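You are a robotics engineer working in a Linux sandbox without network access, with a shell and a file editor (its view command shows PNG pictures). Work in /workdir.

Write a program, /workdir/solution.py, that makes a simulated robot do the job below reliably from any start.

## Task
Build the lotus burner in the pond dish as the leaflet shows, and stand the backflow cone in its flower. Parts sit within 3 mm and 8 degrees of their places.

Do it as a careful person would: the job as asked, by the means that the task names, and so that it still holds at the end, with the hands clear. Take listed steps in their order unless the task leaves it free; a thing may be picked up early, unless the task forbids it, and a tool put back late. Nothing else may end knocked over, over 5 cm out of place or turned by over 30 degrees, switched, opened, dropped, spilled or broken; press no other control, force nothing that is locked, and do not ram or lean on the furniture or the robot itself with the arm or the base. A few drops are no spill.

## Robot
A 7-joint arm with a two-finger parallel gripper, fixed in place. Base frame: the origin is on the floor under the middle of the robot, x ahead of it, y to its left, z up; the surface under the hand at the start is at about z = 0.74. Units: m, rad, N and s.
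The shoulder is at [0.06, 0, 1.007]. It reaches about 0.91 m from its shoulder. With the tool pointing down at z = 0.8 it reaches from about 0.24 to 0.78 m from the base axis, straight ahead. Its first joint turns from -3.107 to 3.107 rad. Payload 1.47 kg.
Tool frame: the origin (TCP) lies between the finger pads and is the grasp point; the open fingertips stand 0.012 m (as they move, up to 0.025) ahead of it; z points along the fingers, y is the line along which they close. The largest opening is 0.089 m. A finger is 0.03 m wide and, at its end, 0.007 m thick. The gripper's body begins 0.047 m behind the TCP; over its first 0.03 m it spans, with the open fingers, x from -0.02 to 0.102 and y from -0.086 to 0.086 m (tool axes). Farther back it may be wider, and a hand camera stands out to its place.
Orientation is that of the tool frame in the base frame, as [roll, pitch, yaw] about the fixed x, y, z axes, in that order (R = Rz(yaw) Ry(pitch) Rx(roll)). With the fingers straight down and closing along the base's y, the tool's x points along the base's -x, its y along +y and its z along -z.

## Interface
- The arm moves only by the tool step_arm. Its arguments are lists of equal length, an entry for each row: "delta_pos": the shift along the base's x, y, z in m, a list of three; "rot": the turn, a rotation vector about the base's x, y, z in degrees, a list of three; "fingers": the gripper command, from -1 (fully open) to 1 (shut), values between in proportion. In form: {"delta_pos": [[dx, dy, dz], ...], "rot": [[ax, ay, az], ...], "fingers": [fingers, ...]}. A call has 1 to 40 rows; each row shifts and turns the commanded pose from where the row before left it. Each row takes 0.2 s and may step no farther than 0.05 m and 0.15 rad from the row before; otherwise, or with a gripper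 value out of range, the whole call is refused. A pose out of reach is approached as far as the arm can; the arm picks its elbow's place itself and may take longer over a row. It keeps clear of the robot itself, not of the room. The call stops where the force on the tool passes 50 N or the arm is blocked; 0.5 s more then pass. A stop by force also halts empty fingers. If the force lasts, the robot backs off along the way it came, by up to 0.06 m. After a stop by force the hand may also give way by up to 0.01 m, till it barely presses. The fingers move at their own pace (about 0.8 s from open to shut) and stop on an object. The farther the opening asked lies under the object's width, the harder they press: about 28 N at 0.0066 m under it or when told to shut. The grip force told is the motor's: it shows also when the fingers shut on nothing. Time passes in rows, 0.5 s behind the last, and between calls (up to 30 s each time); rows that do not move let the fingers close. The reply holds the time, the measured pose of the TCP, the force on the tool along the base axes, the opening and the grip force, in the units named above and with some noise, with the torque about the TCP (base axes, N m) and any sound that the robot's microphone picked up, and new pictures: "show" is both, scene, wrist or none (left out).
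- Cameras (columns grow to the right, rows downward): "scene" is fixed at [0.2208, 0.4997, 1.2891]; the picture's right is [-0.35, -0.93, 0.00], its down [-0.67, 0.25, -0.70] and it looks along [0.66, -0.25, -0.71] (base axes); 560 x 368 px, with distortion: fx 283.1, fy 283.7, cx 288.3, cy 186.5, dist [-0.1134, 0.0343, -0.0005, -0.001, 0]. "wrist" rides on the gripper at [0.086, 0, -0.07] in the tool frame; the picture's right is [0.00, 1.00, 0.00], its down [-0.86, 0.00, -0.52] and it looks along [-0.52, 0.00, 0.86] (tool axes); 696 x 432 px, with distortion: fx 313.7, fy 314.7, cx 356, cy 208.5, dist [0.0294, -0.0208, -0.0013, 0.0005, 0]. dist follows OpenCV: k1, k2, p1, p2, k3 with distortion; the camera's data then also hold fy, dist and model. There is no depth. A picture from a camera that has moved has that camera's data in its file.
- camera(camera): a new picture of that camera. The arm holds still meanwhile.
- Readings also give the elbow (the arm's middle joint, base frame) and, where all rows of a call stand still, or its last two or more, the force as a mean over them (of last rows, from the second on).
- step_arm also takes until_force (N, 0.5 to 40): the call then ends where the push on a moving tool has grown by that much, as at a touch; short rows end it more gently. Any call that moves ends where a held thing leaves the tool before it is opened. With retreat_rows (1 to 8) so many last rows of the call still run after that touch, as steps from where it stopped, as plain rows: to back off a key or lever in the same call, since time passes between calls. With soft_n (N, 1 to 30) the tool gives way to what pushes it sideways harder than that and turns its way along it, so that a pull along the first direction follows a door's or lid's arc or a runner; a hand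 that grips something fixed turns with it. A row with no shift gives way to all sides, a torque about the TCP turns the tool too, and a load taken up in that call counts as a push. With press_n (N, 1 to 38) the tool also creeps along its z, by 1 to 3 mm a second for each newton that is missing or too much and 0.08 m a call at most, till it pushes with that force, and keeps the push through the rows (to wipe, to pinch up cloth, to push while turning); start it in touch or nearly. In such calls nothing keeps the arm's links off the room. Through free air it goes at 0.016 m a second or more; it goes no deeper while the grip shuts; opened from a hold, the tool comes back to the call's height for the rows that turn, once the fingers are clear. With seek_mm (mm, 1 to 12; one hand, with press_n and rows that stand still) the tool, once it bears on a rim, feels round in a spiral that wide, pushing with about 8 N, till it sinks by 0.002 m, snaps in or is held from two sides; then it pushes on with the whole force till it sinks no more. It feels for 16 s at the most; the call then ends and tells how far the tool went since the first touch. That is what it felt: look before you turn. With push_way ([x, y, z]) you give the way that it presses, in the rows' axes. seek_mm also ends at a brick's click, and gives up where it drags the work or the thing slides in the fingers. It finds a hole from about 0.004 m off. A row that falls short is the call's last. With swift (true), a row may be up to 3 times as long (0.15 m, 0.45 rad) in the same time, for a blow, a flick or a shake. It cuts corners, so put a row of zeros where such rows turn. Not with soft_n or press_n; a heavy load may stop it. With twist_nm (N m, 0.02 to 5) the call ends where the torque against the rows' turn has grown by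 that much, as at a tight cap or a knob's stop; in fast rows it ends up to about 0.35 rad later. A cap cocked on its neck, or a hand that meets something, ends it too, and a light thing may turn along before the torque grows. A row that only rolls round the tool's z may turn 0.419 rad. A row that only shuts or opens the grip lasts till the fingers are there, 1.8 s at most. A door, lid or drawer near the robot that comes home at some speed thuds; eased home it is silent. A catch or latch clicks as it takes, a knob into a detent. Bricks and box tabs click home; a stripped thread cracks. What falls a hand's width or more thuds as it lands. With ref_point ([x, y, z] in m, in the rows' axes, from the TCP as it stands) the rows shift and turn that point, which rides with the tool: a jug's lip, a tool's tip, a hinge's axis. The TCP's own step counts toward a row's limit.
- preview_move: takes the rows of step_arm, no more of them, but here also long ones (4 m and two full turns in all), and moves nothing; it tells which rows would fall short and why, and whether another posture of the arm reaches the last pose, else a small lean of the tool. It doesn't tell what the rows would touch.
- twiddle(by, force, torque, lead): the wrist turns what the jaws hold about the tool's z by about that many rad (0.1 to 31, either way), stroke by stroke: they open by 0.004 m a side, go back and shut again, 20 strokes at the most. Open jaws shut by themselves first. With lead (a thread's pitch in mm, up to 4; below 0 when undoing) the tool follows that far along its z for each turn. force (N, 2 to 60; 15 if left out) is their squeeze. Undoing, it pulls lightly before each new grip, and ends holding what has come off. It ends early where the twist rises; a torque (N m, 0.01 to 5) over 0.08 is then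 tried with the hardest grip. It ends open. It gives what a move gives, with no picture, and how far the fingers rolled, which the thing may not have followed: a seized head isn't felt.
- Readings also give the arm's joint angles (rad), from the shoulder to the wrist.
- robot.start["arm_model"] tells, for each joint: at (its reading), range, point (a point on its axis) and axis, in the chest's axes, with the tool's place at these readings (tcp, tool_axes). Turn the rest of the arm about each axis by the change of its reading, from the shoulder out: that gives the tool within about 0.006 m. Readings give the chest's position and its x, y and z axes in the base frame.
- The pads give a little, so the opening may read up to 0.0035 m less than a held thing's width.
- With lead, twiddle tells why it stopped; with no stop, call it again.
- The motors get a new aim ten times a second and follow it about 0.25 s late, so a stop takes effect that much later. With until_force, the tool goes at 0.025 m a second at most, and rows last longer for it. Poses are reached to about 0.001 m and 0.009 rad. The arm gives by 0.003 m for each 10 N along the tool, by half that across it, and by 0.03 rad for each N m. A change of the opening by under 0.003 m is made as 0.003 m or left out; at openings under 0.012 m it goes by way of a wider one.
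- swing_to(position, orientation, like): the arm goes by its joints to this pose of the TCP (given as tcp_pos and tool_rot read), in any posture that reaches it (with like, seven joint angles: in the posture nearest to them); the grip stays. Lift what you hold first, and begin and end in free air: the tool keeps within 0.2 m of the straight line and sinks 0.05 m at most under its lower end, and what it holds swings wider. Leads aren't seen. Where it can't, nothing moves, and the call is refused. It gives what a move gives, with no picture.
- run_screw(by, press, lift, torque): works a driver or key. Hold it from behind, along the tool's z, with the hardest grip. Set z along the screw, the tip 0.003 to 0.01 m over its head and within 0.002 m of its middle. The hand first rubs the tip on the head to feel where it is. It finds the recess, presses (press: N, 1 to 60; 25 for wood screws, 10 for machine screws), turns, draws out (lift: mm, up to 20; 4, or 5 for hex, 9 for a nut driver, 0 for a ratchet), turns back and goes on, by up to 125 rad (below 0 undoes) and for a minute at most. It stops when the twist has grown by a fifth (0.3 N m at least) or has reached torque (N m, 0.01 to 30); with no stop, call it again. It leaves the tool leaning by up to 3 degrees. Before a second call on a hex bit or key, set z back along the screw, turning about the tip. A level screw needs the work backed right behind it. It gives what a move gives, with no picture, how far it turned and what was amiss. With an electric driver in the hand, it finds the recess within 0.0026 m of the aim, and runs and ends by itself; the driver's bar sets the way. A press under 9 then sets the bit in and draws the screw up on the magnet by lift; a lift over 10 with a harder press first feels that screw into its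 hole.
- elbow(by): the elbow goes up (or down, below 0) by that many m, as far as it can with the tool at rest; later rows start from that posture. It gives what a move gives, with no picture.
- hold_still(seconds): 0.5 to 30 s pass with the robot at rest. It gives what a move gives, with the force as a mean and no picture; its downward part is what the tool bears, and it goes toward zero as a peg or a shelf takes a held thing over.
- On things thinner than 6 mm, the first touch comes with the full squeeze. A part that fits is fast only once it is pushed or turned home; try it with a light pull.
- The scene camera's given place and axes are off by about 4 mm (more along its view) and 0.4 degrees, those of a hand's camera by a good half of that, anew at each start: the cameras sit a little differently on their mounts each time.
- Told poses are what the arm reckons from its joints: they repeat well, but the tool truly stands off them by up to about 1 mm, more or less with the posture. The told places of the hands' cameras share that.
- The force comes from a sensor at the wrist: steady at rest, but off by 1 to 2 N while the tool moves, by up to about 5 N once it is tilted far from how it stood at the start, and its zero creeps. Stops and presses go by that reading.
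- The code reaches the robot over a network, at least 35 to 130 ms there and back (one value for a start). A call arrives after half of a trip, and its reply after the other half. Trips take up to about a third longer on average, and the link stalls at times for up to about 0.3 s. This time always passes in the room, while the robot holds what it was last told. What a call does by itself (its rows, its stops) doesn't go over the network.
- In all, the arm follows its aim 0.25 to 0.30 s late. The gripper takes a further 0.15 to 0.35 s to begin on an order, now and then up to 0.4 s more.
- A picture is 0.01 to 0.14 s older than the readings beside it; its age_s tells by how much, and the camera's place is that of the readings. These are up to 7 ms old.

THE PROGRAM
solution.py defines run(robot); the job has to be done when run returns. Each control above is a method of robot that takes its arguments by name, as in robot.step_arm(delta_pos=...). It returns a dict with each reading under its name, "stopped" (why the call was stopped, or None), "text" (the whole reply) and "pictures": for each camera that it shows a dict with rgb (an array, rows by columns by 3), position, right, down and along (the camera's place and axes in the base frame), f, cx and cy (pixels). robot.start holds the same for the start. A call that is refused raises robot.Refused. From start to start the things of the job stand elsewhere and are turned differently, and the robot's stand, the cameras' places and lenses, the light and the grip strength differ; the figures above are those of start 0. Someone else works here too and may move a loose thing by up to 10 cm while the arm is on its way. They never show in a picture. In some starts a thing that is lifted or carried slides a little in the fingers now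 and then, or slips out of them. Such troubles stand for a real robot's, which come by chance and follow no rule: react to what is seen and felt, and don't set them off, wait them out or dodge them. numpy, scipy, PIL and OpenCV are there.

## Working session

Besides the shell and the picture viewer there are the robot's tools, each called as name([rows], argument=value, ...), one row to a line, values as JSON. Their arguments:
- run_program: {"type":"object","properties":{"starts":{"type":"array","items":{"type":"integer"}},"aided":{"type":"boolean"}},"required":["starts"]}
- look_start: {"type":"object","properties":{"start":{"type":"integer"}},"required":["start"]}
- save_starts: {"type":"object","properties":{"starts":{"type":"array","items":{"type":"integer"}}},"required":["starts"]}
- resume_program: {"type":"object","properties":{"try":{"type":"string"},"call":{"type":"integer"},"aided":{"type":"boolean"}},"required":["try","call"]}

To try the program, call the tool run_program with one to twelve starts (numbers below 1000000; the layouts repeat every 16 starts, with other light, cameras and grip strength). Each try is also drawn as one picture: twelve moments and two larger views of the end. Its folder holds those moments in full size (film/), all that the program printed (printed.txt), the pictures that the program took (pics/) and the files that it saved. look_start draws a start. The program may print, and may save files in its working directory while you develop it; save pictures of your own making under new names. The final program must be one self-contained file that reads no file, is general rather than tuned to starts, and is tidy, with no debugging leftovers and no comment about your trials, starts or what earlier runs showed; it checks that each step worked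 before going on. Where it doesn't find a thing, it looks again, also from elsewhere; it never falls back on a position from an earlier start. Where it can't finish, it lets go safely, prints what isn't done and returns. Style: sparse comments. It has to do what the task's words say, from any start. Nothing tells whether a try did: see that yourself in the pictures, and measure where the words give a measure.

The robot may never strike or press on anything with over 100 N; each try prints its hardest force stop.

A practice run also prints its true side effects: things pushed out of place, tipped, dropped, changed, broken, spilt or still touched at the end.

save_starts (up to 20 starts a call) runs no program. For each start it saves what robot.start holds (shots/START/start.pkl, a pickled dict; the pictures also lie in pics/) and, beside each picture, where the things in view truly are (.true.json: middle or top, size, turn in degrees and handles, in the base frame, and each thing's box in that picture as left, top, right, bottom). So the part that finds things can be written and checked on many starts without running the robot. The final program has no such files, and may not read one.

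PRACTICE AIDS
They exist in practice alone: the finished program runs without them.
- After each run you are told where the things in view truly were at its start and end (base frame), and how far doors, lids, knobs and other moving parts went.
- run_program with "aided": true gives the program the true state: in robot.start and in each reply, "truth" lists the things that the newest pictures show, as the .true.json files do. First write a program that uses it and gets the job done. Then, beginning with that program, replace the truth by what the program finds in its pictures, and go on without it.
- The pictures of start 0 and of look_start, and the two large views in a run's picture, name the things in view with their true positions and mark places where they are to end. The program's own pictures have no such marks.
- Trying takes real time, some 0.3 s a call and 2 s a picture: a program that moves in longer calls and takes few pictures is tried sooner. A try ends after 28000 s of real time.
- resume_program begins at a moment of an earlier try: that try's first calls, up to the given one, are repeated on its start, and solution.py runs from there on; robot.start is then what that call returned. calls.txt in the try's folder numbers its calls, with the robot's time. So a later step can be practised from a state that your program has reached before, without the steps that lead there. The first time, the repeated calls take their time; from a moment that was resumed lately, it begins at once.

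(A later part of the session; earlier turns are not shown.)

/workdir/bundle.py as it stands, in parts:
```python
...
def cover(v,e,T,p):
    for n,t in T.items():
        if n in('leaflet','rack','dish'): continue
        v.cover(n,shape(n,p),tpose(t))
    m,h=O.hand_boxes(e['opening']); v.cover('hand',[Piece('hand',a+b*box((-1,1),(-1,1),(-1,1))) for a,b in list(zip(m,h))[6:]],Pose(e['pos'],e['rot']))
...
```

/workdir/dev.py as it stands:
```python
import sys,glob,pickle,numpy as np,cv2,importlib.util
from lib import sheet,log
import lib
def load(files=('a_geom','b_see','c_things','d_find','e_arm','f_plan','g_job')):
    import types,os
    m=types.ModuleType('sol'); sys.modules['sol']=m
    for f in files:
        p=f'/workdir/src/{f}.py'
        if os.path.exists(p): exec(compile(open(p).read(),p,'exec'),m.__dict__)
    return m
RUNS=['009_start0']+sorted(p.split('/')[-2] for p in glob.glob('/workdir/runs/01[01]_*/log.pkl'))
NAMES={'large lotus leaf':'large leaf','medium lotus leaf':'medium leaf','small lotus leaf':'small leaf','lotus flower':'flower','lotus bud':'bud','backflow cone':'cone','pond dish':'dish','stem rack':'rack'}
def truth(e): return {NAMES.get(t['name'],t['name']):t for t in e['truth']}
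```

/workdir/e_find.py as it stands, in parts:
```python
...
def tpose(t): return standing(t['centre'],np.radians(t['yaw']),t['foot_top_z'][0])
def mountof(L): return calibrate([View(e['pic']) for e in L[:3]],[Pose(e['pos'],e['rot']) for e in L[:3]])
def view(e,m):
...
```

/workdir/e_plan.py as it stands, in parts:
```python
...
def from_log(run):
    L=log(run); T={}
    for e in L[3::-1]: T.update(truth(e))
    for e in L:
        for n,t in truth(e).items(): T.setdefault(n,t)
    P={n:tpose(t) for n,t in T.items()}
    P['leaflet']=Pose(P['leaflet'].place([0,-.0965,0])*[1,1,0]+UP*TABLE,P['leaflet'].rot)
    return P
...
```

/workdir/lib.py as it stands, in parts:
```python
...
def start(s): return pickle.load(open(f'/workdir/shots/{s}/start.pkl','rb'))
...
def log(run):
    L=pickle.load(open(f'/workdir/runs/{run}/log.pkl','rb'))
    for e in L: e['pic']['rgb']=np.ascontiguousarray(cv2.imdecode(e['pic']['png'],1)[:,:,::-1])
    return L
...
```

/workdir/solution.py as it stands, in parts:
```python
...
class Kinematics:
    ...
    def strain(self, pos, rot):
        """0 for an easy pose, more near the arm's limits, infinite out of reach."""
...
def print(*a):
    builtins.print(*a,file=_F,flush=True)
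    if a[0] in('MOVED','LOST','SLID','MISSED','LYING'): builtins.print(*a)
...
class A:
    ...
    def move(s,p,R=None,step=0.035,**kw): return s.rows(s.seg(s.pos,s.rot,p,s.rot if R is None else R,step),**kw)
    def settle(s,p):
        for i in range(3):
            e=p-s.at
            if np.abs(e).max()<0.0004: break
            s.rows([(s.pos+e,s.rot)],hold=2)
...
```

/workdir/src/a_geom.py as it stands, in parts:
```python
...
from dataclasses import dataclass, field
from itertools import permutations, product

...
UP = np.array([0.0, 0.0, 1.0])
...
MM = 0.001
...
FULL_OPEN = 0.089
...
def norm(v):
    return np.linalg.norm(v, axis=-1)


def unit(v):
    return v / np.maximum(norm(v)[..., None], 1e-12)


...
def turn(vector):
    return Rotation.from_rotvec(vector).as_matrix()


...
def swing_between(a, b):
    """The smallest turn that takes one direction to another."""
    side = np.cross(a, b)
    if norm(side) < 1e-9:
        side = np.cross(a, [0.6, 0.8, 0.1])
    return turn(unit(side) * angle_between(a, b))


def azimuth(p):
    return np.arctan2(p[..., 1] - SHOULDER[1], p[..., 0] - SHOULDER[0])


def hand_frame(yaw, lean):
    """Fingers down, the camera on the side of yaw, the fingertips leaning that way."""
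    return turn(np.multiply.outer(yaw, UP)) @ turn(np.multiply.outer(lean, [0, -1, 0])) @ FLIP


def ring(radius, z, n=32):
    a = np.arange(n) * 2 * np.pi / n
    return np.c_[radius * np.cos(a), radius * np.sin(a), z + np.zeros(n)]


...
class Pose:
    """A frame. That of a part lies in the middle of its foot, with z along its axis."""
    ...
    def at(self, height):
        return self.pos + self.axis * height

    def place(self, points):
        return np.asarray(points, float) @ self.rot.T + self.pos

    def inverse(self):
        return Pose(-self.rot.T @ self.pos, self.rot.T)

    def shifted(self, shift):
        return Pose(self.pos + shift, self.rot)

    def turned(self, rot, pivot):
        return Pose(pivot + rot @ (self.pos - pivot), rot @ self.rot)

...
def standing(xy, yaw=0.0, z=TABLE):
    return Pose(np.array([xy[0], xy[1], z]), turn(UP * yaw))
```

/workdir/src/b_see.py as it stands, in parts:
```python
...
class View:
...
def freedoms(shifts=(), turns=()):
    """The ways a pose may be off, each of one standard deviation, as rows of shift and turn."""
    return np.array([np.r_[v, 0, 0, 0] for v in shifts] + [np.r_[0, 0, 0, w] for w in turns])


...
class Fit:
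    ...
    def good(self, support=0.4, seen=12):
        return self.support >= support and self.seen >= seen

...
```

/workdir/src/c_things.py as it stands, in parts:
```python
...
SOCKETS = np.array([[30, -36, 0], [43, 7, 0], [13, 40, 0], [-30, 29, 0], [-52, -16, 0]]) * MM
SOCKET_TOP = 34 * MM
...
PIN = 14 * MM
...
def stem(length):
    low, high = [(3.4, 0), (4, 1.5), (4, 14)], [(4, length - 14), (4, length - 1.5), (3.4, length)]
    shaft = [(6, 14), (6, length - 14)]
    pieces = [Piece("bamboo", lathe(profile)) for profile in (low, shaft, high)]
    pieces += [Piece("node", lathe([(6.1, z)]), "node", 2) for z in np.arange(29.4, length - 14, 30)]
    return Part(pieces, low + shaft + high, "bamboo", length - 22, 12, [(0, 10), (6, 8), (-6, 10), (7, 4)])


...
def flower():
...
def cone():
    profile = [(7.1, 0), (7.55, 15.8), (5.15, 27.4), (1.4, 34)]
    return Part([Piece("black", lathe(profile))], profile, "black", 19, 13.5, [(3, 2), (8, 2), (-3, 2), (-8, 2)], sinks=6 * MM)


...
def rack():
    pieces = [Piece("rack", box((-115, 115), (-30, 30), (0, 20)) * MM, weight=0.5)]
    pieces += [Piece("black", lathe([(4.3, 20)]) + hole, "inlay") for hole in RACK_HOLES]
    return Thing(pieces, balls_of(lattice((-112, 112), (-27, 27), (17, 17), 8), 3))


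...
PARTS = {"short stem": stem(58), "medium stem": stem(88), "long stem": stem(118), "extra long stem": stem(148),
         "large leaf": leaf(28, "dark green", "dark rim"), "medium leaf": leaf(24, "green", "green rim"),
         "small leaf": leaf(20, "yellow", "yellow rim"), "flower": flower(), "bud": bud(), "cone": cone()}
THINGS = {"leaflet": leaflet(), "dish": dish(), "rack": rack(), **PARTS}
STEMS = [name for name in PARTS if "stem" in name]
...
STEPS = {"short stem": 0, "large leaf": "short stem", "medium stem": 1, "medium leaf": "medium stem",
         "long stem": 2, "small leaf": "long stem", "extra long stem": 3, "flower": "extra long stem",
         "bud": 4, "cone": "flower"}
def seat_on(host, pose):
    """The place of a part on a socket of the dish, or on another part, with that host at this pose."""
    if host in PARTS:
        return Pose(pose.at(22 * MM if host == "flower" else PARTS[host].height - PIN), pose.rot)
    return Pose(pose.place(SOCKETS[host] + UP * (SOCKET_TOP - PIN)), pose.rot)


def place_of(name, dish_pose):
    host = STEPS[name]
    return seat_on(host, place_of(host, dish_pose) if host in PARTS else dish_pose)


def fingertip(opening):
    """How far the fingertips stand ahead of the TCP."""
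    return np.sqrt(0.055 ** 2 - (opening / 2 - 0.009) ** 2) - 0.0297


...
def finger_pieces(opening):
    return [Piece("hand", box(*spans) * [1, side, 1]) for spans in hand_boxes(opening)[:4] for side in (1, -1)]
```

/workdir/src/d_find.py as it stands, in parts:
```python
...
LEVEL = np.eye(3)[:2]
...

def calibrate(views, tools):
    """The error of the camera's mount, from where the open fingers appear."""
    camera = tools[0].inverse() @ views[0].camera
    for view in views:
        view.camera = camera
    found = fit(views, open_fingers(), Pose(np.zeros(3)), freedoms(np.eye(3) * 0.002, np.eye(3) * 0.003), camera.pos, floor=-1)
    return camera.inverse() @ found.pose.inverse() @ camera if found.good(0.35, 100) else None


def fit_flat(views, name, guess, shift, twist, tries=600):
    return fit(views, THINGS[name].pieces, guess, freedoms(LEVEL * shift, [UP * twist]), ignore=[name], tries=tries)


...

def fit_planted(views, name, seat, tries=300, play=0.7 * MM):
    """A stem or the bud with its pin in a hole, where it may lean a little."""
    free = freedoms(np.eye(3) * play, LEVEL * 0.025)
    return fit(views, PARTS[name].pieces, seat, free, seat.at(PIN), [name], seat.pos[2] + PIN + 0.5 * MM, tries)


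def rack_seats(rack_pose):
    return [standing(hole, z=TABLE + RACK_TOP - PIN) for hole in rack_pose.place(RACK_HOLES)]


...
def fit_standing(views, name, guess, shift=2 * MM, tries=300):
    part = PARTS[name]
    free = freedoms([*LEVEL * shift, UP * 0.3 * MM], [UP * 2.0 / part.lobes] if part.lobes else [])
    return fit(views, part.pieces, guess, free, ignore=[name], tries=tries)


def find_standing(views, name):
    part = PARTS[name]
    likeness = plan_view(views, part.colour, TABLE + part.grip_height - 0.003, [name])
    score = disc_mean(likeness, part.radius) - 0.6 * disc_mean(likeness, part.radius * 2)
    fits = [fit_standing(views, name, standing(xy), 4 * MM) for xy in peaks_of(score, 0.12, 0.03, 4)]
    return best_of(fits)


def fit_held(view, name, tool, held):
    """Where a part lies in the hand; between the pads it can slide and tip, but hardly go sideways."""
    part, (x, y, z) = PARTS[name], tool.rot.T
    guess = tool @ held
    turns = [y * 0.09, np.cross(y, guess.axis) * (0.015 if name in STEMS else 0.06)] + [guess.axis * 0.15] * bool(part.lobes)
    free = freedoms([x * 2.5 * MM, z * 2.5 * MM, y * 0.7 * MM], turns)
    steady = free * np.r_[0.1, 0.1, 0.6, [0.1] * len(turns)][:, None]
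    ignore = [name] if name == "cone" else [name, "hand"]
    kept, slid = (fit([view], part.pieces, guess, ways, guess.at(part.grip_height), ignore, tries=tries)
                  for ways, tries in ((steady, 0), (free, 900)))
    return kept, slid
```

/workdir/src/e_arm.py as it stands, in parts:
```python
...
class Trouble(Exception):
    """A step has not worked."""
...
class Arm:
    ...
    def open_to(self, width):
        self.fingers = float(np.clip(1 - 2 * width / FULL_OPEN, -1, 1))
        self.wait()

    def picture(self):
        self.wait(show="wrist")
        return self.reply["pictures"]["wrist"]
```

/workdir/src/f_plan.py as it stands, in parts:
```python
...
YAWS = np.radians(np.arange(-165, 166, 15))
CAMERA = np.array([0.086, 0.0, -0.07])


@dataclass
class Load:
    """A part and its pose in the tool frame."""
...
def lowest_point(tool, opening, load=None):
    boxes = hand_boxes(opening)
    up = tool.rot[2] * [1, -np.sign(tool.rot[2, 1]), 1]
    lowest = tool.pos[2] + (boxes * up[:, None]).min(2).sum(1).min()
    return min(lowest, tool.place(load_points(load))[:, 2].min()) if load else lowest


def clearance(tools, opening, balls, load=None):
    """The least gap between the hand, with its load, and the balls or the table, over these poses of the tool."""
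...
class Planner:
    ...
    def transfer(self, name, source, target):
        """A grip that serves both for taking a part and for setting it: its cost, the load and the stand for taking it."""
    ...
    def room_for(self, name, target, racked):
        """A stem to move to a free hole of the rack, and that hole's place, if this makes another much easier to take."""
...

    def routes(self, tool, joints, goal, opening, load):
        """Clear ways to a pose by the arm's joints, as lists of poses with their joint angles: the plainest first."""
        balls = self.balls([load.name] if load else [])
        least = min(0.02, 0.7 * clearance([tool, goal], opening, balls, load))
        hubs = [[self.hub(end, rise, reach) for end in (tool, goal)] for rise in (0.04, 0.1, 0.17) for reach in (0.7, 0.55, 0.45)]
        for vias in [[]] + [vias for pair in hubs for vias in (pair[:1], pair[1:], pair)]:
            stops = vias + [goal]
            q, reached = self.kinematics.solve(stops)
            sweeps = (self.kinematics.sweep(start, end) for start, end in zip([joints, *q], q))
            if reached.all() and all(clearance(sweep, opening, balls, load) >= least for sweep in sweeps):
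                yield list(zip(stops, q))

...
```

```bash
cd /workdir && python3 - <<'E'
p='src/c_things.py'; s=open(p).read()
s=s.replace("[(0, 10), (6, 8), (-6, 10), (7, 4)]","[(0, 10), (6, 8), (-6, 8), (7, 4), (-7, 2), (7, 1)]")
s=s.replace('"black", 19, 13.5,','"black", 20.5, 13,')
s=s.replace('''def fingertip(opening):''','''def stack_of(name):
    """The parts that stand on one socket with this one, from the lowest up."""
    while STEPS[name] in PARTS:
        name = STEPS[name]
    stack = [name]
    for part, host in STEPS.items():
        stack += [part] * (host == stack[-1])
    return stack


def fingertip(opening):''')
open(p,'w').write(s)

p='src/d_find.py'; s=open(p).read()
old=s[s.index("def fit_planted("):s.index("def rack_seats(")]
new='''def fit_planted(views, name, seat, tries=300, play=1.2 * MM):
    """A stem with its pin in a hole of the rack."""
    free = freedoms([*LEVEL * play, UP * 0.3 * MM], LEVEL * 0.006)
    return fit(views, PARTS[name].pieces, seat, free, seat.at(PIN), [name], seat.pos[2] + PIN + 0.5 * MM, tries)


def fit_built(views, name, guess, socket):
    """A part of the burner: its stem may lean a little in the socket."""
    part = PARTS[name]
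    free = freedoms(np.eye(3) * 0.7 * MM, [*LEVEL * 0.025] + [guess.axis * 2.0 / max(part.lobes, 1)] * bool(part.lobes))
    floor = guess.pos[2] + (15 * MM if name == "cone" else 0 if part.lobes else PIN + 0.5 * MM)
    return fit(views, part.pieces, guess, free, guess.pos - guess.axis * (guess.pos - socket)[2], [name, STEPS[name]], floor, 500)


'''
s=s.replace(old,new)
s=s.replace("    return kept, slid\n","""    gain = slid.support - kept.support
    return slid if gain > 0.06 or (gain > 0.01 and norm(slid.pose.pos - kept.pose.pos) > 1.2 * MM) else kept
""")
open(p,'w').write(s)
E
cat > src/g_job.py <<'E'


# The job

LOOKOUTS = [(0.52, 0.38, 0.3, 0.65), (0.55, 0.05, 0.0, 0.65), (0.52, -0.25, -0.3, 0.65), (0.45, -0.2, -0.5, 0.15),
            (0.5, 0.1, 0.1, 0.1), (0.42, 0.42, 0.8, 0.45), (0.6, 0.25, 0.3, 0.95), (0.6, -0.15, -0.2, 0.95)]
FLAT_FINDERS = {"leaflet": find_leaflet, "dish": find_dish, "rack": find_rack}
SUPPORT = {"leaflet": 0.35, "dish": 0.42, "rack": 0.18, "flower": 0.3, "cone": 0.42}
RETRY_SHIFTS = np.r_[np.zeros((2, 3)), ring(1.8, 0, 5), ring(3.4, 0, 7)] * MM


def trusted(name, found):
    return found is not None and found.good(SUPPORT.get(name, 0.35), 10 if name in PARTS else 35)


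class Builder:
    def __init__(self, robot):
        self.arm = Arm(robot)
        self.poses, self.built, self.racked = {}, [], []
        self.planner = Planner(self.arm.kinematics, self.poses)
        self.load = self.origin = self.mount = None

    # Moving

    def travel(self, goal):
        for attempt in range(4):
            routes = self.planner.routes(self.arm.tool, self.arm.joints, goal, self.arm.opening, self.load)
            route = next(islice(routes, attempt, None), None)
            arrived = route and all(self.arm.swing(*stop) for stop in route)
            self.check_hold()
            if arrived:
                return
        raise Trouble("the arm finds no clear way")

    def creep(self, goal, force=6):
        """A short straight move that ends at a touch."""
        arrived = self.arm.move(goal, 5 * MM, until_force=force) and self.arm.settle(goal)
        self.check_hold()
        return arrived

    def rise(self, height):
        top = Pose(np.r_[self.arm.aim.pos[:2], max(height, self.arm.aim.pos[2])], self.arm.aim.rot)
        self.arm.move(top, 15 * MM)
        self.check_hold()

    def check_hold(self):
        if self.load and self.arm.opening < 0.6 * PARTS[self.load.name].grip_width:
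            name, self.load = self.load.name, None
            raise Trouble(f"the {name} is not in the fingers")

    # Looking

    def look(self):
        view = View(self.arm.picture(), self.mount)
        self.check_hold()
        view.cover("hand", finger_pieces(self.arm.opening), self.arm.tool)
        if self.load:
            view.cover(self.load.name, PARTS[self.load.name].pieces, self.arm.tool @ self.load.grip)
        for name, pose in self.poses.items():
            view.cover(name, THINGS[name].pieces, pose)
        return view

    def note(self, name, pose, views=()):
        """Keeps a thing's new pose; what stands in it goes along."""
        if name in self.poses:
            motion = pose @ self.poses[name].inverse()
            for rider in {"dish": self.built, "rack": self.racked}.get(name, ()):
                self.poses[rider] = motion @ self.poses[rider]
        self.poses[name] = pose
        for view, other in product(views, self.poses):
            view.cover(other, THINGS[other].pieces, self.poses[other])

    def find(self, name, views):
        found = FLAT_FINDERS[name](views) if name in FLAT_FINDERS else find_standing(views, name)
        if trusted(name, found):
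            self.note(name, found.pose, views)
        return trusted(name, found)

    def search(self, names):
        """Looks over the table from one place after another, and returns those of the things that it hasn't found."""
        views, tools = [], []
        for x, y, yaw, lean in LOOKOUTS:
            self.travel(Pose(np.array([x, y, 1.12 if self.load else 1.06]), hand_frame(yaw, lean)))
            views.append(self.look())
            tools.append(self.arm.tool)
            if len(views) >= 3:
                if self.mount is None:
                    self.mount = calibrate(views, tools)
                names = [name for name in names if not self.find(name, views)]
                if not names:
                    break
        return names

    def find_again(self, name, view):
        if not self.find(name, [view]) and self.search([name]):
            raise Trouble(f"the {name} is nowhere to be seen")

    def sort_stems(self):
        """Looks at the rack from the side, to tell the stems by their lengths."""
        names = [name for name in STEMS if name not in self.built]
        views = []
        for tool in self.planner.side_views(self.poses["rack"])[:2]:
            self.travel(tool)
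            views.append(self.look())
            self.refit("rack", views[-1])
        self.racked = []
        for name, found in find_stems(views, self.poses["rack"], names).items():
            self.poses.pop(name, None)
            if found.good(0.2, 8):
                self.racked.append(name)
                self.note(name, found.pose)

    def refit(self, name, view):
        """Measures a thing afresh where it is thought to be. True if it is there, None if the picture can't tell."""
        pose = self.poses[name]
        if name in self.built:
            socket = self.poses["dish"].place(SOCKETS[STEPS[stack_of(name)[0]]] + UP * SOCKET_TOP)
            found = fit_built([view], name, pose, socket)
        elif name in self.racked:
            found = fit_planted([view], name, min(rack_seats(self.poses["rack"]), key=lambda seat: norm(seat.pos - pose.pos)))
        elif name in PARTS:
            found = fit_standing([view], name, pose)
        else:
            found = fit_flat([view], name, pose, 2 * MM, 0.02, 300)
        if trusted(name, found):
            self.note(name, found.pose, [view])
            return True
        return None if found.seen < (10 if name in PARTS else 35) or name in self.racked else False

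    def review(self, name, view):
        """Brings a thing and its loose neighbours up to date. Tells whether any of them has been moved."""
        before = dict(self.poses)
        needed = "rack" if name in self.racked else name
        loose = [other for other in before if other not in (*self.built, *self.racked, "leaflet", needed)]
        for other in loose:
            if norm(before[other].pos - before[name].pos) < 0.16 and self.refit(other, view) is False:
                self.find(other, [view])
        if self.refit(needed, view) is False:
            self.find_again(needed, view)
            return True
        if name in self.racked:
            self.refit(name, view)
        return max(norm(self.poses[other].pos - pose.pos) for other, pose in before.items()) > 7 * MM

    # Handling

    def take(self, name, target):
        part = PARTS[name]
        for _ in range(5):
            source = self.poses[name]
            _, load, stand = self.planner.transfer(name, source, target)
            if load is None:
                raise Trouble(f"there is no way to take the {name} to its place")
            self.arm.open_to(part.grip_width + 0.014)
            self.travel(stand.top)
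            if self.review(name, self.look()):
                continue
            if self.reach(name, stand.tool.shifted(self.poses[name].pos - source.pos)):
                break
            self.rise(stand.top.pos[2])
        else:
            raise Trouble(f"the fingers do not get round the {name}")
        self.grasp(name)
        self.creep(self.arm.aim.shifted(UP * 0.018), 10)
        self.rise(stand.top.pos[2])

    def reach(self, name, goal):
        """Brings the open fingers round a part, and makes sure that it is still there."""
        aimed = self.poses[name]
        if not self.creep(goal):
            return False
        view = self.look()
        if name in self.racked and self.refit("rack", view) is False or self.refit(name, view) is False:
            return False
        return self.creep(goal.shifted((self.poses[name].pos - aimed.pos) * [1, 1, 0]))

    def grasp(self, name):
        part = PARTS[name]
        self.arm.open_to(0)
        if abs(self.arm.opening - part.grip_width) > 4.5 * MM:
            self.arm.open_to(part.grip_width + 0.008)
            self.creep(self.arm.aim.shifted(UP * 0.06))
            raise Trouble(f"the fingers have not closed on the {name}")
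        self.origin = self.poses.pop(name)
        grip = self.arm.tool.inverse() @ self.origin
        point = grip.at(part.grip_height)
        grip = grip.turned(swing_between(grip.axis, unit(grip.axis * [1, 0, 1])), point)
        self.load = Load(name, grip.shifted(point * [0, -1, 0]))
        for names in (self.racked, self.built):
            if name in names:
                names.remove(name)

    def refit_load(self, view):
        found = fit_held(view, self.load.name, self.arm.tool, self.load.grip)
        if found.good(0.22, 10):
            self.load.grip = self.arm.tool.inverse() @ found.pose
            view.cover(self.load.name, PARTS[self.load.name].pieces, found.pose)

    def seat(self, host):
        """Where the foot of the load has to go, upright, to enter a host as it stands now."""
        if isinstance(host, Pose):
            return host
        if host in PARTS:
            mouth = seat_on(host, self.poses[host]).at(PARTS[self.load.name].sinks)
            return standing(mouth, z=place_of(self.load.name, self.poses["dish"]).pos[2])
        return seat_on(host, self.poses["dish"])

    def tool_for(self, place):
        """The pose of the tool, turned as little as may be, that has the load upright at a place."""
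        part = self.arm.tool @ self.load.grip
        return Pose(place.pos, swing_between(part.axis, UP) @ part.rot) @ self.load.grip.inverse()

    def aim(self, host):
        """Measures the load and its host in one picture. Tells whether the host is where it was."""
        view, before = self.look(), self.seat(host)
        self.refit_load(view)
        if not isinstance(host, Pose):
            if self.review("dish", view):
                return False
            if host in PARTS:
                self.refit(host, view)
        return norm(self.seat(host).pos - before.pos) < 0.012

    def set_on(self, host):
        """Carries the load to a socket, a part or a place, and lowers it home."""
        part = PARTS[self.load.name]
        for _ in range(4):
            stand = self.planner.stand(self.load, self.seat(host), part.grip_width + 0.005)
            if stand.tool is None:
                raise Trouble(f"the {self.load.name} can't be set down as it is held")
            aside = unit(stand.tool.rot[:, 0] * [1, 1, 0]) * (-0.025 if part.lobes else 0)
            self.travel(stand.top.shifted(aside))
            if self.aim(host) and self.creep(self.tool_for(self.seat(host)).shifted(UP * stand.lift)) and self.insert(host):
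                return stand.top.pos[2]
            self.rise(stand.top.pos[2])
        raise Trouble(f"the {self.load.name} does not go into its place")

    def insert(self, host):
        above = UP * (PARTS[self.load.name].sinks + 6 * MM)
        for shift in RETRY_SHIFTS:
            if not self.creep(self.tool_for(self.seat(host)).shifted(above)) or not self.aim(host):
                return False
            home = self.tool_for(self.seat(host)).shifted(shift)
            self.creep(home.shifted(above))
            self.arm.move(self.arm.aim.shifted(-above - UP * 4 * MM), 2 * MM, until_force=8)
            self.check_hold()
            if self.arm.tool.pos[2] < home.pos[2] + 2.8 * MM:
                return True
            self.arm.move(self.arm.aim.shifted(UP * (home.pos + above - self.arm.tool.pos)[2]), 5 * MM)
        return False

    def let_go(self, place, height):
        """Opens the fingers with the load at rest at a place, and draws them up and away."""
        name, pose = self.load.name, self.arm.tool @ self.load.grip
        off = (place.pos - pose.pos) * [1, 1, 0]
        if norm(off) > 2.2 * MM and STEPS[name] in PARTS:
            self.creep(self.arm.aim.shifted(off + UP * 0.5 * MM), 3)
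        self.arm.open_to(self.arm.opening + 0.006)
        self.load = None
        self.note(name, Pose(place.pos, swing_between(pose.axis, UP) @ pose.rot))
        self.creep(self.arm.aim.shifted(UP * 0.022), 5)
        self.rise(height)

    # The steps

    def make_room(self, name, target):
        other, seat = self.planner.room_for(name, target, self.racked)
        if other:
            self.take(other, seat)
            self.let_go(seat, self.set_on(seat))
            self.racked.append(other)

    def add(self, name):
        if name not in self.poses:
            self.locate(name)
        target = place_of(name, self.poses["dish"])
        if name in self.racked:
            self.make_room(name, target)
        self.take(name, target)
        height = self.set_on(STEPS[name])
        self.let_go(place_of(name, self.poses["dish"]), height)
        self.built.append(name)
        if self.refit(name, self.look()) is False:
            self.built.remove(name)
            del self.poses[name]
            raise Trouble(f"the {name} has not stayed in its place")

    def locate(self, name):
        if name in STEMS:
            self.sort_stems()
        else:
            self.search([name])
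        if name not in self.poses:
            raise Trouble(f"the {name} is nowhere to be seen")

    def put_back(self):
        """Sets the load down where it came from."""
        name, origin = self.load.name, standing(self.origin.pos, z=self.origin.pos[2])
        self.let_go(origin, self.set_on(origin))
        self.racked += [name] * (name in STEMS)

    def build(self):
        self.rise(1.08)
        pos = np.array([0.45, np.clip(self.arm.tool.pos[1], -0.2, 0.2), 1.08])
        self.travel(Pose(pos, hand_frame(azimuth(pos), 0.0)))
        missing = self.search([name for name in THINGS if name not in STEMS])
        if "dish" in missing or "rack" in missing:
            raise Trouble("the dish or the rack is nowhere to be seen")
        for name in STEPS:
            for tries_left in range(3, -1, -1):
                try:
                    self.add(name)
                    break
                except Trouble as trouble:
                    print(f"Trouble: {trouble}.")
                    if self.load:
                        self.put_back()
                    if not tries_left:
                        raise


def run(robot):
    builder = Builder(robot)
    try:
        builder.build()
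        print("The lotus burner is built and the cone stands in its flower.")
    except Trouble as trouble:
        print(f"Not done: {', '.join(name for name in STEPS if name not in builder.built)}; {trouble}.")
E
python3 - <<'E'
p='/workdir/src/f_plan.py'; s=open(p).read()
s=s.replace('''    def routes(''','''    def side_views(self, rack):
        """Poses of the tool from which the camera sees the rack aslant from its long sides, the best first."""
        aim, balls, options = rack.pos + UP * 0.06, self.balls(), []
        for heading, slant, facing in product(np.radians(np.arange(-180, 180, 20)), (0.6, 0.8), (1, -1)):
            sight = turn(UP * heading) @ [np.sin(slant), 0, -np.cos(slant)]
            rot = hand_frame(heading + np.pi * (facing < 0), SIGHT + facing * slant)
            tool = Pose(aim - 0.3 * sight - rot @ CAMERA, rot)
            across = abs(sight @ rack.rot[:, 1]) / np.sin(slant)
            if across > 0.6 and lowest_point(tool, FULL_OPEN) > 0.93 and clearance([tool], FULL_OPEN, balls) > 0.04:
                options.append((2 * (1 - across) + 0.8 - slant, tool))
        costs = np.array([cost for cost, _ in options]) + self.kinematics.strain([tool for _, tool in options])
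        return [options[k][1] for k in np.argsort(costs) if costs[k] < np.inf]

    def routes(''')
s=s.replace("CAMERA = np.array([0.086, 0.0, -0.07])\n","CAMERA = np.array([0.086, 0.0, -0.07])\nSIGHT = 0.33\n")
open(p,'w').write(s)
p='/workdir/src/a_geom.py'; s=open(p).read()
s=s.replace("import permutations, product","import islice, permutations, product"); open(p,'w').write(s)
E
cat > devhooks.py <<'E'


# ---- DEV HOOKS
import pickle as _pk, time as _tm, traceback as _tb
_NAMES={'large lotus leaf':'large leaf','medium lotus leaf':'medium leaf','small lotus leaf':'small leaf','lotus flower':'flower','lotus bud':'bud','backflow cone':'cone','pond dish':'dish','stem rack':'rack'}
class _D: T={}; t=0; b=None; log=[]; F=None; depth=0; n=0; pic=0
def _w(*a): print(f"{_D.n:4d} {_D.t:6.1f}",' '*_D.depth,*a,file=_D.F,flush=True)
def _mm(v): return '['+' '.join(f'{x*1000:.1f}' for x in v)+']'
def _err(name,pose):
    t=_D.T.get(name)
    if t is None or name=='leaflet': return ''
    h=PARTS[name].height if name in PARTS else t['size'][2]
    e=pose.at(h/2)-t['centre']
    return f"err{_mm(e)} tilt {np.degrees(pose.tilt):.1f}/{t['tilt']}"+(' BAD' if norm(e)>.003 else '')
_read=Arm.read
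def read(self,reply):
    _read(self,reply); _D.t=reply['time_s']; _D.n+=1
    if reply.get('pictures',{}).get('wrist') and _D.n>1:
        _D.T={_NAMES.get(t['name'],t['name']):t for t in reply.get('truth',[])}
        p=dict(reply['pictures']['wrist']); p['png']=cv2.imencode('.png',p.pop('rgb')[:,:,::-1])[1]; b=_D.b
        _D.log.append(dict(tag=f'{len(_D.log)}',pic=p,truth=reply.get('truth',[]),pos=self.tool.pos,rot=self.tool.rot,opening=self.opening,held=b.load and b.load.name,grip=b.load and (b.load.grip.pos,b.load.grip.rot),poses={k:(v.pos,v.rot) for k,v in b.poses.items()},built=list(b.built),racked=list(b.racked),mount=b.mount and (b.mount.pos,b.mount.rot),t=_D.t)); _w('PIC',len(_D.log)-1)
    extra=[l for l in reply.get('text','').split('\n') if l and not l.startswith(('time_s','tcp_pos','tool_rot','wrist_','opening','finger_f','joint','elbow','chest','mean force','truth','picture'))]
    if extra and _D.n>1: _w('text',[e[:70] for e in extra],_mm(self.tool.pos),'open',self.opening,'F',self.force)
Arm.read=read
def _trace(cls,name,fmt=None):
    f=getattr(cls,name)
    def g(self,*a,**k):
        _w(name,*[x if isinstance(x,(str,int,list)) else _mm(x.pos) if isinstance(x,Pose) else '' for x in a]); _D.depth+=1; t=_tm.process_time()
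        try: r=f(self,*a,**k)
        except Exception as e: _w('EXC',repr(e)); raise
        finally: _D.depth-=1
        if fmt: _w(' ->',fmt(self,r,*a))
        return r
    setattr(cls,name,g)
for _n in('search','sort_stems','take','set_on','let_go','add','put_back','locate','find_again'): _trace(Builder,_n)
_trace(Builder,'insert',lambda s,r,*a:(r,_mm((s.arm.tool@s.load.grip).pos-s.seat(a[0]).pos)))
_trace(Builder,'grasp',lambda s,r,*a:(s.arm.opening,f'lean {np.degrees(np.arctan2(*(s.load.grip.axis*[1,1,-1])[[0,2]])):.0f}'))
_sw=Arm.swing
def swing(self,goal,q):
    r=_sw(self,goal,q); _w('swing',_mm(goal.pos),r,'dq',np.round(np.abs(self.joints-q).max(),2),*(['q',np.round(self.joints,2),np.round(q,2)] if not r or np.abs(self.joints-q).max()>.4 else [])); return r
Arm.swing=swing
def _fits(fn,pos):
    f=globals()[fn]
    def g(*a,**k):
        r=f(*a,**k)
        if _tb.extract_stack(limit=2)[0].name in('refit','find','refit_load'):
            n=a[pos] if pos else fn[5:]; _w(fn,n,*([f'sup {r.support:.2f} seen {r.seen:.0f}',_err(n,r.pose)] if r else ['None']))
        return r
    globals()[fn]=g; return g
for _n in('fit_built','fit_planted','fit_standing','fit_flat','find_standing','fit_held'): _fits(_n,1)
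for _n in FLAT_FINDERS: FLAT_FINDERS[_n]=_fits('find_'+_n,0)
_fs=find_stems
def find_stems(*a):
    r=_fs(*a)
    for n,f in r.items(): _w('find_stems',n,f'sup {f.support:.2f} seen {f.seen:.0f}',_err(n,f.pose))
    return r
_bi=Builder.__init__
def _init(self,robot): _D.b=self; _bi(self,robot)
Builder.__init__=_init
_run=run
def run(robot):
    _D.F=open('trace.txt','w')
    try: _run(robot)
    finally: _pk.dump(_D.log,open('log.pkl','wb')); _w('END cpu',round(_tm.process_time()))
E
cat > build.sh <<'E'
#!/bin/bash
# ./build.sh [dev]
cd /workdir; cat src/[a-z]_*.py > solution.py; [ "$1" = dev ] && cat devhooks.py >> solution.py; python3 -c "import solution" && wc -l solution.py
E
chmod +x build.sh; ./build.sh dev
cat > t6.py <<'E'
from e_plan import *
runs={int(r.split('start')[1])%16:r for r in RUNS[::-1]}
for i in range(16):
    P=from_log(runs[i]); K=Kinematics(start(i)); pl=Planner(K,{k:v for k,v in P.items() if k not in STEMS}); V=pl.side_views(P['rack']); print(i,len(V),[(v.pos.round(2).tolist(),round(np.degrees(np.arcsin(v.rot[2,0])))) for v in V[:2]])
E
python3 t6.py
```

```text
1345 solution.py
0 8 [([0.41, 0.44, 0.99], -27), ([0.5, 0.33, 0.99], -27)]
1 6 [([0.49, 0.53, 0.99], -27), ([0.48, 0.5, 0.99], -27)]
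2 13 [([0.4, 0.27, 0.99], -27), ([0.58, 0.27, 1.0], -15)]
3 6 [([0.51, 0.47, 0.99], -27), ([0.52, 0.5, 0.99], -27)]
4 4 [([0.59, 0.46, 0.99], -27), ([0.59, 0.43, 0.99], -27)]
5 8 [([0.48, 0.44, 0.99], -27), ([0.49, 0.47, 0.99], -27)]
6 8 [([0.5, 0.37, 0.99], -27), ([0.51, 0.41, 0.99], -27)]
7 7 [([0.52, 0.33, 0.99], -27), ([0.52, 0.29, 0.99], -27)]
8 10 [([0.5, 0.45, 0.99], -27), ([0.49, 0.41, 0.99], -27)]
9 8 [([0.53, 0.3, 0.99], -27), ([0.55, 0.33, 0.99], -27)]
10 8 [([0.51, 0.4, 0.99], -27), ([0.52, 0.43, 0.99], -27)]
11 13 [([0.42, 0.47, 0.99], -27), ([0.44, 0.5, 0.99], -27)]
12 8 [([0.51, 0.4, 0.99], -27), ([0.52, 0.43, 0.99], -27)]
13 8 [([0.43, 0.51, 0.99], -27), ([0.44, 0.55, 0.99], -27)]
14 7 [([0.48, 0.5, 0.99], -27), ([0.47, 0.47, 0.99], -27)]
15 14 [([0.41, 0.29, 0.99], -27), ([0.4, 0.25, 0.99], -27)]
```

run_program(starts=[0,3,4,11,13,10], aided=true)

```text
start 0: the program ran to its end; ended at 50 s after 18 calls; force stops 0; side effects: none; picture: runs/012_start0/film.png
truly, at the start (base frame, m): pond dish middle [0.53, 0.152, 0.757], turned 91.0 degrees; short stem middle [0.544, 0.402, 0.775], turned -54.0 degrees; large lotus leaf middle [0.402, -0.033, 0.754], turned 168.0 degrees; medium stem middle [0.464, 0.512, 0.79], turned -54.0 degrees; medium lotus leaf middle [0.716, -0.103, 0.754], turned -54.0 degrees; long stem middle [0.57, 0.366, 0.805], turned -54.0 degrees; small lotus leaf middle [0.765, -0.291, 0.754], turned 76.0 degrees; extra long stem middle [0.491, 0.475, 0.82], turned -54.0 degrees; lotus flower middle [0.65, -0.007, 0.758], turned 71.0 degrees; lotus bud middle [0.66, 0.245, 0.78], turned -69.0 degrees; backflow cone middle [0.469, -0.007, 0.757], turned -136.0 degrees
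truly, at the end (base frame, m): pond dish middle [0.53, 0.152, 0.757], turned 91.0 degrees; short stem middle [0.544, 0.402, 0.775], turned -54.0 degrees; large lotus leaf middle [0.402, -0.033, 0.754], turned 168.0 degrees; medium stem middle [0.464, 0.512, 0.79], turned -54.0 degrees; medium lotus leaf middle [0.716, -0.103, 0.754], turned -54.0 degrees; long stem middle [0.57, 0.366, 0.805], turned -54.0 degrees; small lotus leaf middle [0.765, -0.291, 0.754], turned 76.0 degrees; extra long stem middle [0.491, 0.475, 0.82], turned -54.0 degrees; lotus flower middle [0.65, -0.007, 0.758], turned 71.0 degrees; lotus bud middle [0.66, 0.245, 0.78], turned -69.0 degrees; backflow cone middle [0.469, -0.007, 0.757], turned -136.0 degrees
Not done: short stem, large leaf, medium stem, medium leaf, long stem, small leaf, extra long stem, flower, bud, cone; the dish or the rack is nowhere to be seen.

start 3: the program ran to its end; ended at 46 s after 18 calls; force stops 0; side effects: none; picture: runs/012_start3/film.png
truly, at the start (base frame, m): pond dish middle [0.589, 0.19, 0.757], turned -147.0 degrees; short stem middle [0.618, 0.423, 0.775], turned -92.0 degrees; large lotus leaf middle [0.522, 0.0, 0.754], turned -18.0 degrees; medium stem middle [0.623, 0.558, 0.79], turned -92.0 degrees; medium lotus leaf middle [0.583, -0.12, 0.754], turned 116.0 degrees; long stem middle [0.616, 0.378, 0.805], turned -92.0 degrees; small lotus leaf middle [0.7, -0.084, 0.754], turned -146.0 degrees; extra long stem middle [0.622, 0.513, 0.82], turned -92.0 degrees; lotus flower middle [0.609, -0.036, 0.758], turned 139.0 degrees; lotus bud middle [0.5, 0.446, 0.78], turned 61.0 degrees; backflow cone middle [0.462, -0.122, 0.757], turned 48.0 degrees
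truly, at the end (base frame, m): pond dish middle [0.589, 0.19, 0.757], turned -147.0 degrees; short stem middle [0.618, 0.423, 0.775], turned -92.0 degrees; large lotus leaf middle [0.522, 0.0, 0.754], turned -18.0 degrees; medium stem middle [0.623, 0.558, 0.79], turned -92.0 degrees; medium lotus leaf middle [0.583, -0.12, 0.754], turned 116.0 degrees; long stem middle [0.616, 0.378, 0.805], turned -92.0 degrees; small lotus leaf middle [0.7, -0.084, 0.754], turned -146.0 degrees; extra long stem middle [0.622, 0.513, 0.82], turned -92.0 degrees; lotus flower middle [0.609, -0.036, 0.758], turned 139.0 degrees; lotus bud middle [0.5, 0.446, 0.78], turned 61.0 degrees; backflow cone middle [0.462, -0.122, 0.757], turned 48.0 degrees
Not done: short stem, large leaf, medium stem, medium leaf, long stem, small leaf, extra long stem, flower, bud, cone; the dish or the rack is nowhere to be seen.

start 4: the program ran to its end; ended at 49 s after 18 calls; force stops 0; side effects: none; picture: runs/012_start4/film.png
truly, at the start (base frame, m): pond dish middle [0.706, 0.09, 0.757], turned -49.0 degrees; short stem middle [0.693, 0.381, 0.775], turned -90.0 degrees; large lotus leaf middle [0.48, 0.133, 0.754], turned 118.0 degrees; medium stem middle [0.692, 0.516, 0.79], turned -90.0 degrees; medium lotus leaf middle [0.605, -0.152, 0.754], turned -180.0 degrees; long stem middle [0.693, 0.336, 0.805], turned -90.0 degrees; small lotus leaf middle [0.683, -0.3, 0.754], turned 40.0 degrees; extra long stem middle [0.692, 0.471, 0.82], turned -90.0 degrees; lotus flower middle [0.675, -0.142, 0.758], turned 94.0 degrees; lotus bud middle [0.469, 0.525, 0.78], turned 145.0 degrees; backflow cone middle [0.627, -0.203, 0.757], turned -168.0 degrees
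truly, at the end (base frame, m): pond dish middle [0.706, 0.09, 0.757], turned -49.0 degrees; short stem middle [0.693, 0.381, 0.775], turned -90.0 degrees; large lotus leaf middle [0.48, 0.133, 0.754], turned 118.0 degrees; medium stem middle [0.692, 0.516, 0.79], turned -90.0 degrees; medium lotus leaf middle [0.605, -0.152, 0.754], turned -180.0 degrees; long stem middle [0.693, 0.336, 0.805], turned -90.0 degrees; small lotus leaf middle [0.683, -0.3, 0.754], turned 40.0 degrees; extra long stem middle [0.692, 0.471, 0.82], turned -90.0 degrees; lotus flower middle [0.675, -0.142, 0.758], turned 94.0 degrees; lotus bud middle [0.469, 0.525, 0.78], turned 145.0 degrees; backflow cone middle [0.627, -0.203, 0.757], turned -168.0 degrees
Not done: short stem, large leaf, medium stem, medium leaf, long stem, small leaf, extra long stem, flower, bud, cone; the dish or the rack is nowhere to be seen.

start 11: the program ran to its end; ended at 44 s after 18 calls; force stops 0; side effects: none; picture: runs/012_start11/film.png
truly, at the start (base frame, m): pond dish middle [0.665, 0.131, 0.757], turned -95.0 degrees; short stem middle [0.501, 0.391, 0.775], turned -119.0 degrees; large lotus leaf middle [0.879, -0.024, 0.754], turned -143.0 degrees; medium stem middle [0.567, 0.508, 0.79], turned -119.0 degrees; medium lotus leaf middle [0.67, -0.082, 0.754], turned -8.0 degrees; long stem middle [0.479, 0.351, 0.805], turned -119.0 degrees; small lotus leaf middle [0.627, -0.267, 0.754], turned -146.0 degrees; extra long stem middle [0.545, 0.469, 0.82], turned -119.0 degrees; lotus flower middle [0.657, -0.014, 0.758], turned -83.0 degrees; lotus bud middle [0.713, 0.348, 0.78], turned -83.0 degrees; backflow cone middle [0.569, -0.116, 0.757], turned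 69.0 degrees; stem rack middle [0.523, 0.43, 0.75], turned -119.0 degrees
truly, at the end (base frame, m): pond dish middle [0.665, 0.131, 0.757], turned -95.0 degrees; short stem middle [0.501, 0.391, 0.775], turned -119.0 degrees; large lotus leaf middle [0.879, -0.024, 0.754], turned -143.0 degrees; medium stem middle [0.567, 0.508, 0.79], turned -119.0 degrees; medium lotus leaf middle [0.67, -0.082, 0.754], turned -8.0 degrees; long stem middle [0.479, 0.351, 0.805], turned -119.0 degrees; small lotus leaf middle [0.627, -0.267, 0.754], turned -146.0 degrees; extra long stem middle [0.545, 0.469, 0.82], turned -119.0 degrees; lotus flower middle [0.657, -0.014, 0.758], turned -83.0 degrees; lotus bud middle [0.713, 0.348, 0.78], turned -83.0 degrees; backflow cone middle [0.569, -0.116, 0.757], turned 69.0 degrees
Not done: short stem, large leaf, medium stem, medium leaf, long stem, small leaf, extra long stem, flower, bud, cone; the dish or the rack is nowhere to be seen.

start 13: the program ran to its end; ended at 51 s after 18 calls; force stops 0; side effects: none; picture: runs/012_start13/film.png
truly, at the start (base frame, m): pond dish middle [0.628, 0.215, 0.757], turned -84.0 degrees; short stem middle [0.532, 0.467, 0.775], turned -97.0 degrees; large lotus leaf middle [0.459, 0.013, 0.754], turned 91.0 degrees; medium stem middle [0.548, 0.601, 0.79], turned -97.0 degrees; medium lotus leaf middle [0.643, -0.083, 0.754], turned 99.0 degrees; long stem middle [0.527, 0.423, 0.805], turned -97.0 degrees; small lotus leaf middle [0.756, -0.066, 0.754], turned 79.0 degrees; extra long stem middle [0.543, 0.557, 0.82], turned -97.0 degrees; lotus flower middle [0.543, 0.001, 0.758], turned -107.0 degrees; lotus bud middle [0.46, 0.282, 0.78],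 turned 85.0 degrees; backflow cone middle [0.573, -0.058, 0.757], turned -12.0 degrees
truly, at the end (base frame, m): pond dish middle [0.628, 0.215, 0.757], turned -84.0 degrees; short stem middle [0.532, 0.467, 0.775], turned -97.0 degrees; large lotus leaf middle [0.459, 0.013, 0.754], turned 91.0 degrees; medium stem middle [0.548, 0.601, 0.79], turned -97.0 degrees; medium lotus leaf middle [0.643, -0.083, 0.754], turned 99.0 degrees; long stem middle [0.527, 0.423, 0.805], turned -97.0 degrees; small lotus leaf middle [0.756, -0.066, 0.754], turned 79.0 degrees; extra long stem middle [0.543, 0.557, 0.82], turned -97.0 degrees; lotus flower middle [0.543, 0.001, 0.758], turned -107.0 degrees; lotus bud middle [0.46, 0.282, 0.78], turned 85.0 degrees; backflow cone middle [0.573, -0.058, 0.757], turned -12.0 degrees
Not done: short stem, large leaf, medium stem, medium leaf, long stem, small leaf, extra long stem, flower, bud, cone; the dish or the rack is nowhere to be seen.

start 10: the program ran to its end; ended at 50 s after 18 calls; force stops 0; side effects: none; picture: runs/012_start10/film.png
truly, at the start (base frame, m): pond dish middle [0.638, 0.128, 0.757], turned -122.0 degrees; short stem middle [0.625, 0.351, 0.775], turned -86.0 degrees; large lotus leaf middle [0.829, -0.134, 0.754], turned 39.0 degrees; medium stem middle [0.615, 0.486, 0.79], turned -86.0 degrees; medium lotus leaf middle [0.558, -0.221, 0.754], turned 23.0 degrees; long stem middle [0.628, 0.307, 0.805], turned -86.0 degrees; small lotus leaf middle [0.634, -0.219, 0.754], turned -66.0 degrees; extra long stem middle [0.618, 0.441, 0.82], turned -86.0 degrees; lotus flower middle [0.553, -0.295, 0.758], turned 166.0 degrees; lotus bud middle [0.44, 0.417,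 0.78], turned 50.0 degrees; backflow cone middle [0.457, 0.029, 0.757], turned -99.0 degrees
truly, at the end (base frame, m): pond dish middle [0.638, 0.128, 0.757], turned -122.0 degrees; short stem middle [0.625, 0.351, 0.775], turned -86.0 degrees; large lotus leaf middle [0.829, -0.134, 0.754], turned 39.0 degrees; medium stem middle [0.615, 0.486, 0.79], turned -86.0 degrees; medium lotus leaf middle [0.558, -0.221, 0.754], turned 23.0 degrees; long stem middle [0.628, 0.307, 0.805], turned -86.0 degrees; small lotus leaf middle [0.634, -0.219, 0.754], turned -66.0 degrees; extra long stem middle [0.618, 0.441, 0.82], turned -86.0 degrees; lotus flower middle [0.553, -0.295, 0.758], turned 166.0 degrees; lotus bud middle [0.44, 0.417, 0.78], turned 50.0 degrees; backflow cone middle [0.457, 0.029, 0.757], turned -99.0 degrees
Not done: short stem, large leaf, medium stem, medium leaf, long stem, small leaf, extra long stem, flower, bud, cone; the dish or the rack is nowhere to be seen.
```

```bash
cd /workdir && cut -c1-170 runs/012_start0/trace.txt | head -40
```

```text
   3    6.8  swing [450.0 -17.4 1080.0] True dq 0.01
   3    6.8  search ['leaflet', 'dish', 'rack', 'large leaf', 'medium leaf', 'small leaf', 'flower', 'bud', 'cone']
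   4    8.6   swing [520.0 380.0 1060.0] True dq 0.15
   5    9.5   PIC 0
   6   11.8   swing [550.0 50.0 1060.0] True dq 0.0
   7   13.5   PIC 1
   8   16.0   swing [520.0 -250.0 1060.0] True dq 0.02
   9   17.7   PIC 2
   9   17.7   find_leaflet leaflet None
   9   17.7   find_dish dish None
   9   17.7   find_rack rack None
   9   17.7   find_standing large leaf None
   9   17.7   find_standing medium leaf None
   9   17.7   find_standing small leaf None
   9   17.7   find_standing flower None
   9   17.7   find_standing bud None
   9   17.7   find_standing cone None
  10   22.1   swing [450.0 -200.0 1060.0] True dq 0.01
  11   22.9   PIC 3
  11   22.9   find_leaflet leaflet None
  11   22.9   find_dish dish None
  11   22.9   find_rack rack None
  11   22.9   find_standing large leaf None
  11   22.9   find_standing medium leaf None
  11   22.9   find_standing small leaf None
  11   22.9   find_standing flower None
  11   22.9   find_standing bud None
  11   22.9   find_standing cone None
  12   27.8   swing [500.0 100.0 1060.0] True dq 0.02
  13   28.7   PIC 4
  13   28.7   find_leaflet leaflet None
  13   28.7   find_dish dish None
  13   28.7   find_rack rack None
  13   28.7   find_standing large leaf None
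  13   28.7   find_standing medium leaf None
  13   28.7   find_standing small leaf None
  13   28.7   find_standing flower None
  13   28.7   find_standing bud None
  13   28.7   find_standing cone None
  14   33.4   swing [420.0 420.0 1060.0] True dq 0.04
```

```bash
cd /workdir && python3 - <<'E'
p='src/d_find.py'; s=open(p).read()
s=s.replace('''def calibrate(views, tools):
    """The error of the camera's mount, from where the open fingers appear."""
    camera = tools[0].inverse() @ views[0].camera
''','''def calibrate(pictures, tool):
    """The error of the camera's mount, from where the open fingers appear. The tool's pose is that of the last picture."""
    views = [View(picture) for picture in pictures]
    camera = tool.inverse() @ views[-1].camera
''')
open(p,'w').write(s)
p='e_find.py'; s=open(p).read()
s=s.replace("calibrate([View(e['pic']) for e in L[:3]],[Pose(e['pos'],e['rot']) for e in L[:3]])","calibrate([e['pic'] for e in L[:3]],Pose(L[2]['pos'],L[2]['rot']))"); open(p,'w').write(s)
p='src/g_job.py'; s=open(p).read()
old=s[s.index("    def search("):s.index("    def find_again(")]
new='''    def search(self, names):
        """Looks over the table from one place after another, and returns those of the things that it hasn't found."""
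        views, pictures = [], []
        for x, y, yaw, lean in LOOKOUTS:
            self.travel(Pose(np.array([x, y, 1.12 if self.load else 1.06]), hand_frame(yaw, lean)))
            views.append(self.look())
            pictures.append(self.arm.reply["pictures"]["wrist"])
            if len(views) < 3:
                continue
            if self.mount is None:
                self.mount = calibrate(pictures, self.arm.tool)
                for view in views * bool(self.mount):
                    view.camera = view.camera @ self.mount
            names = [name for name in names if not self.find(name, views)]
            if not names:
                break
        return names

'''
s=s.replace(old,new); open(p,'w').write(s)
E
./build.sh dev
```

```text
1349 solution.py
```

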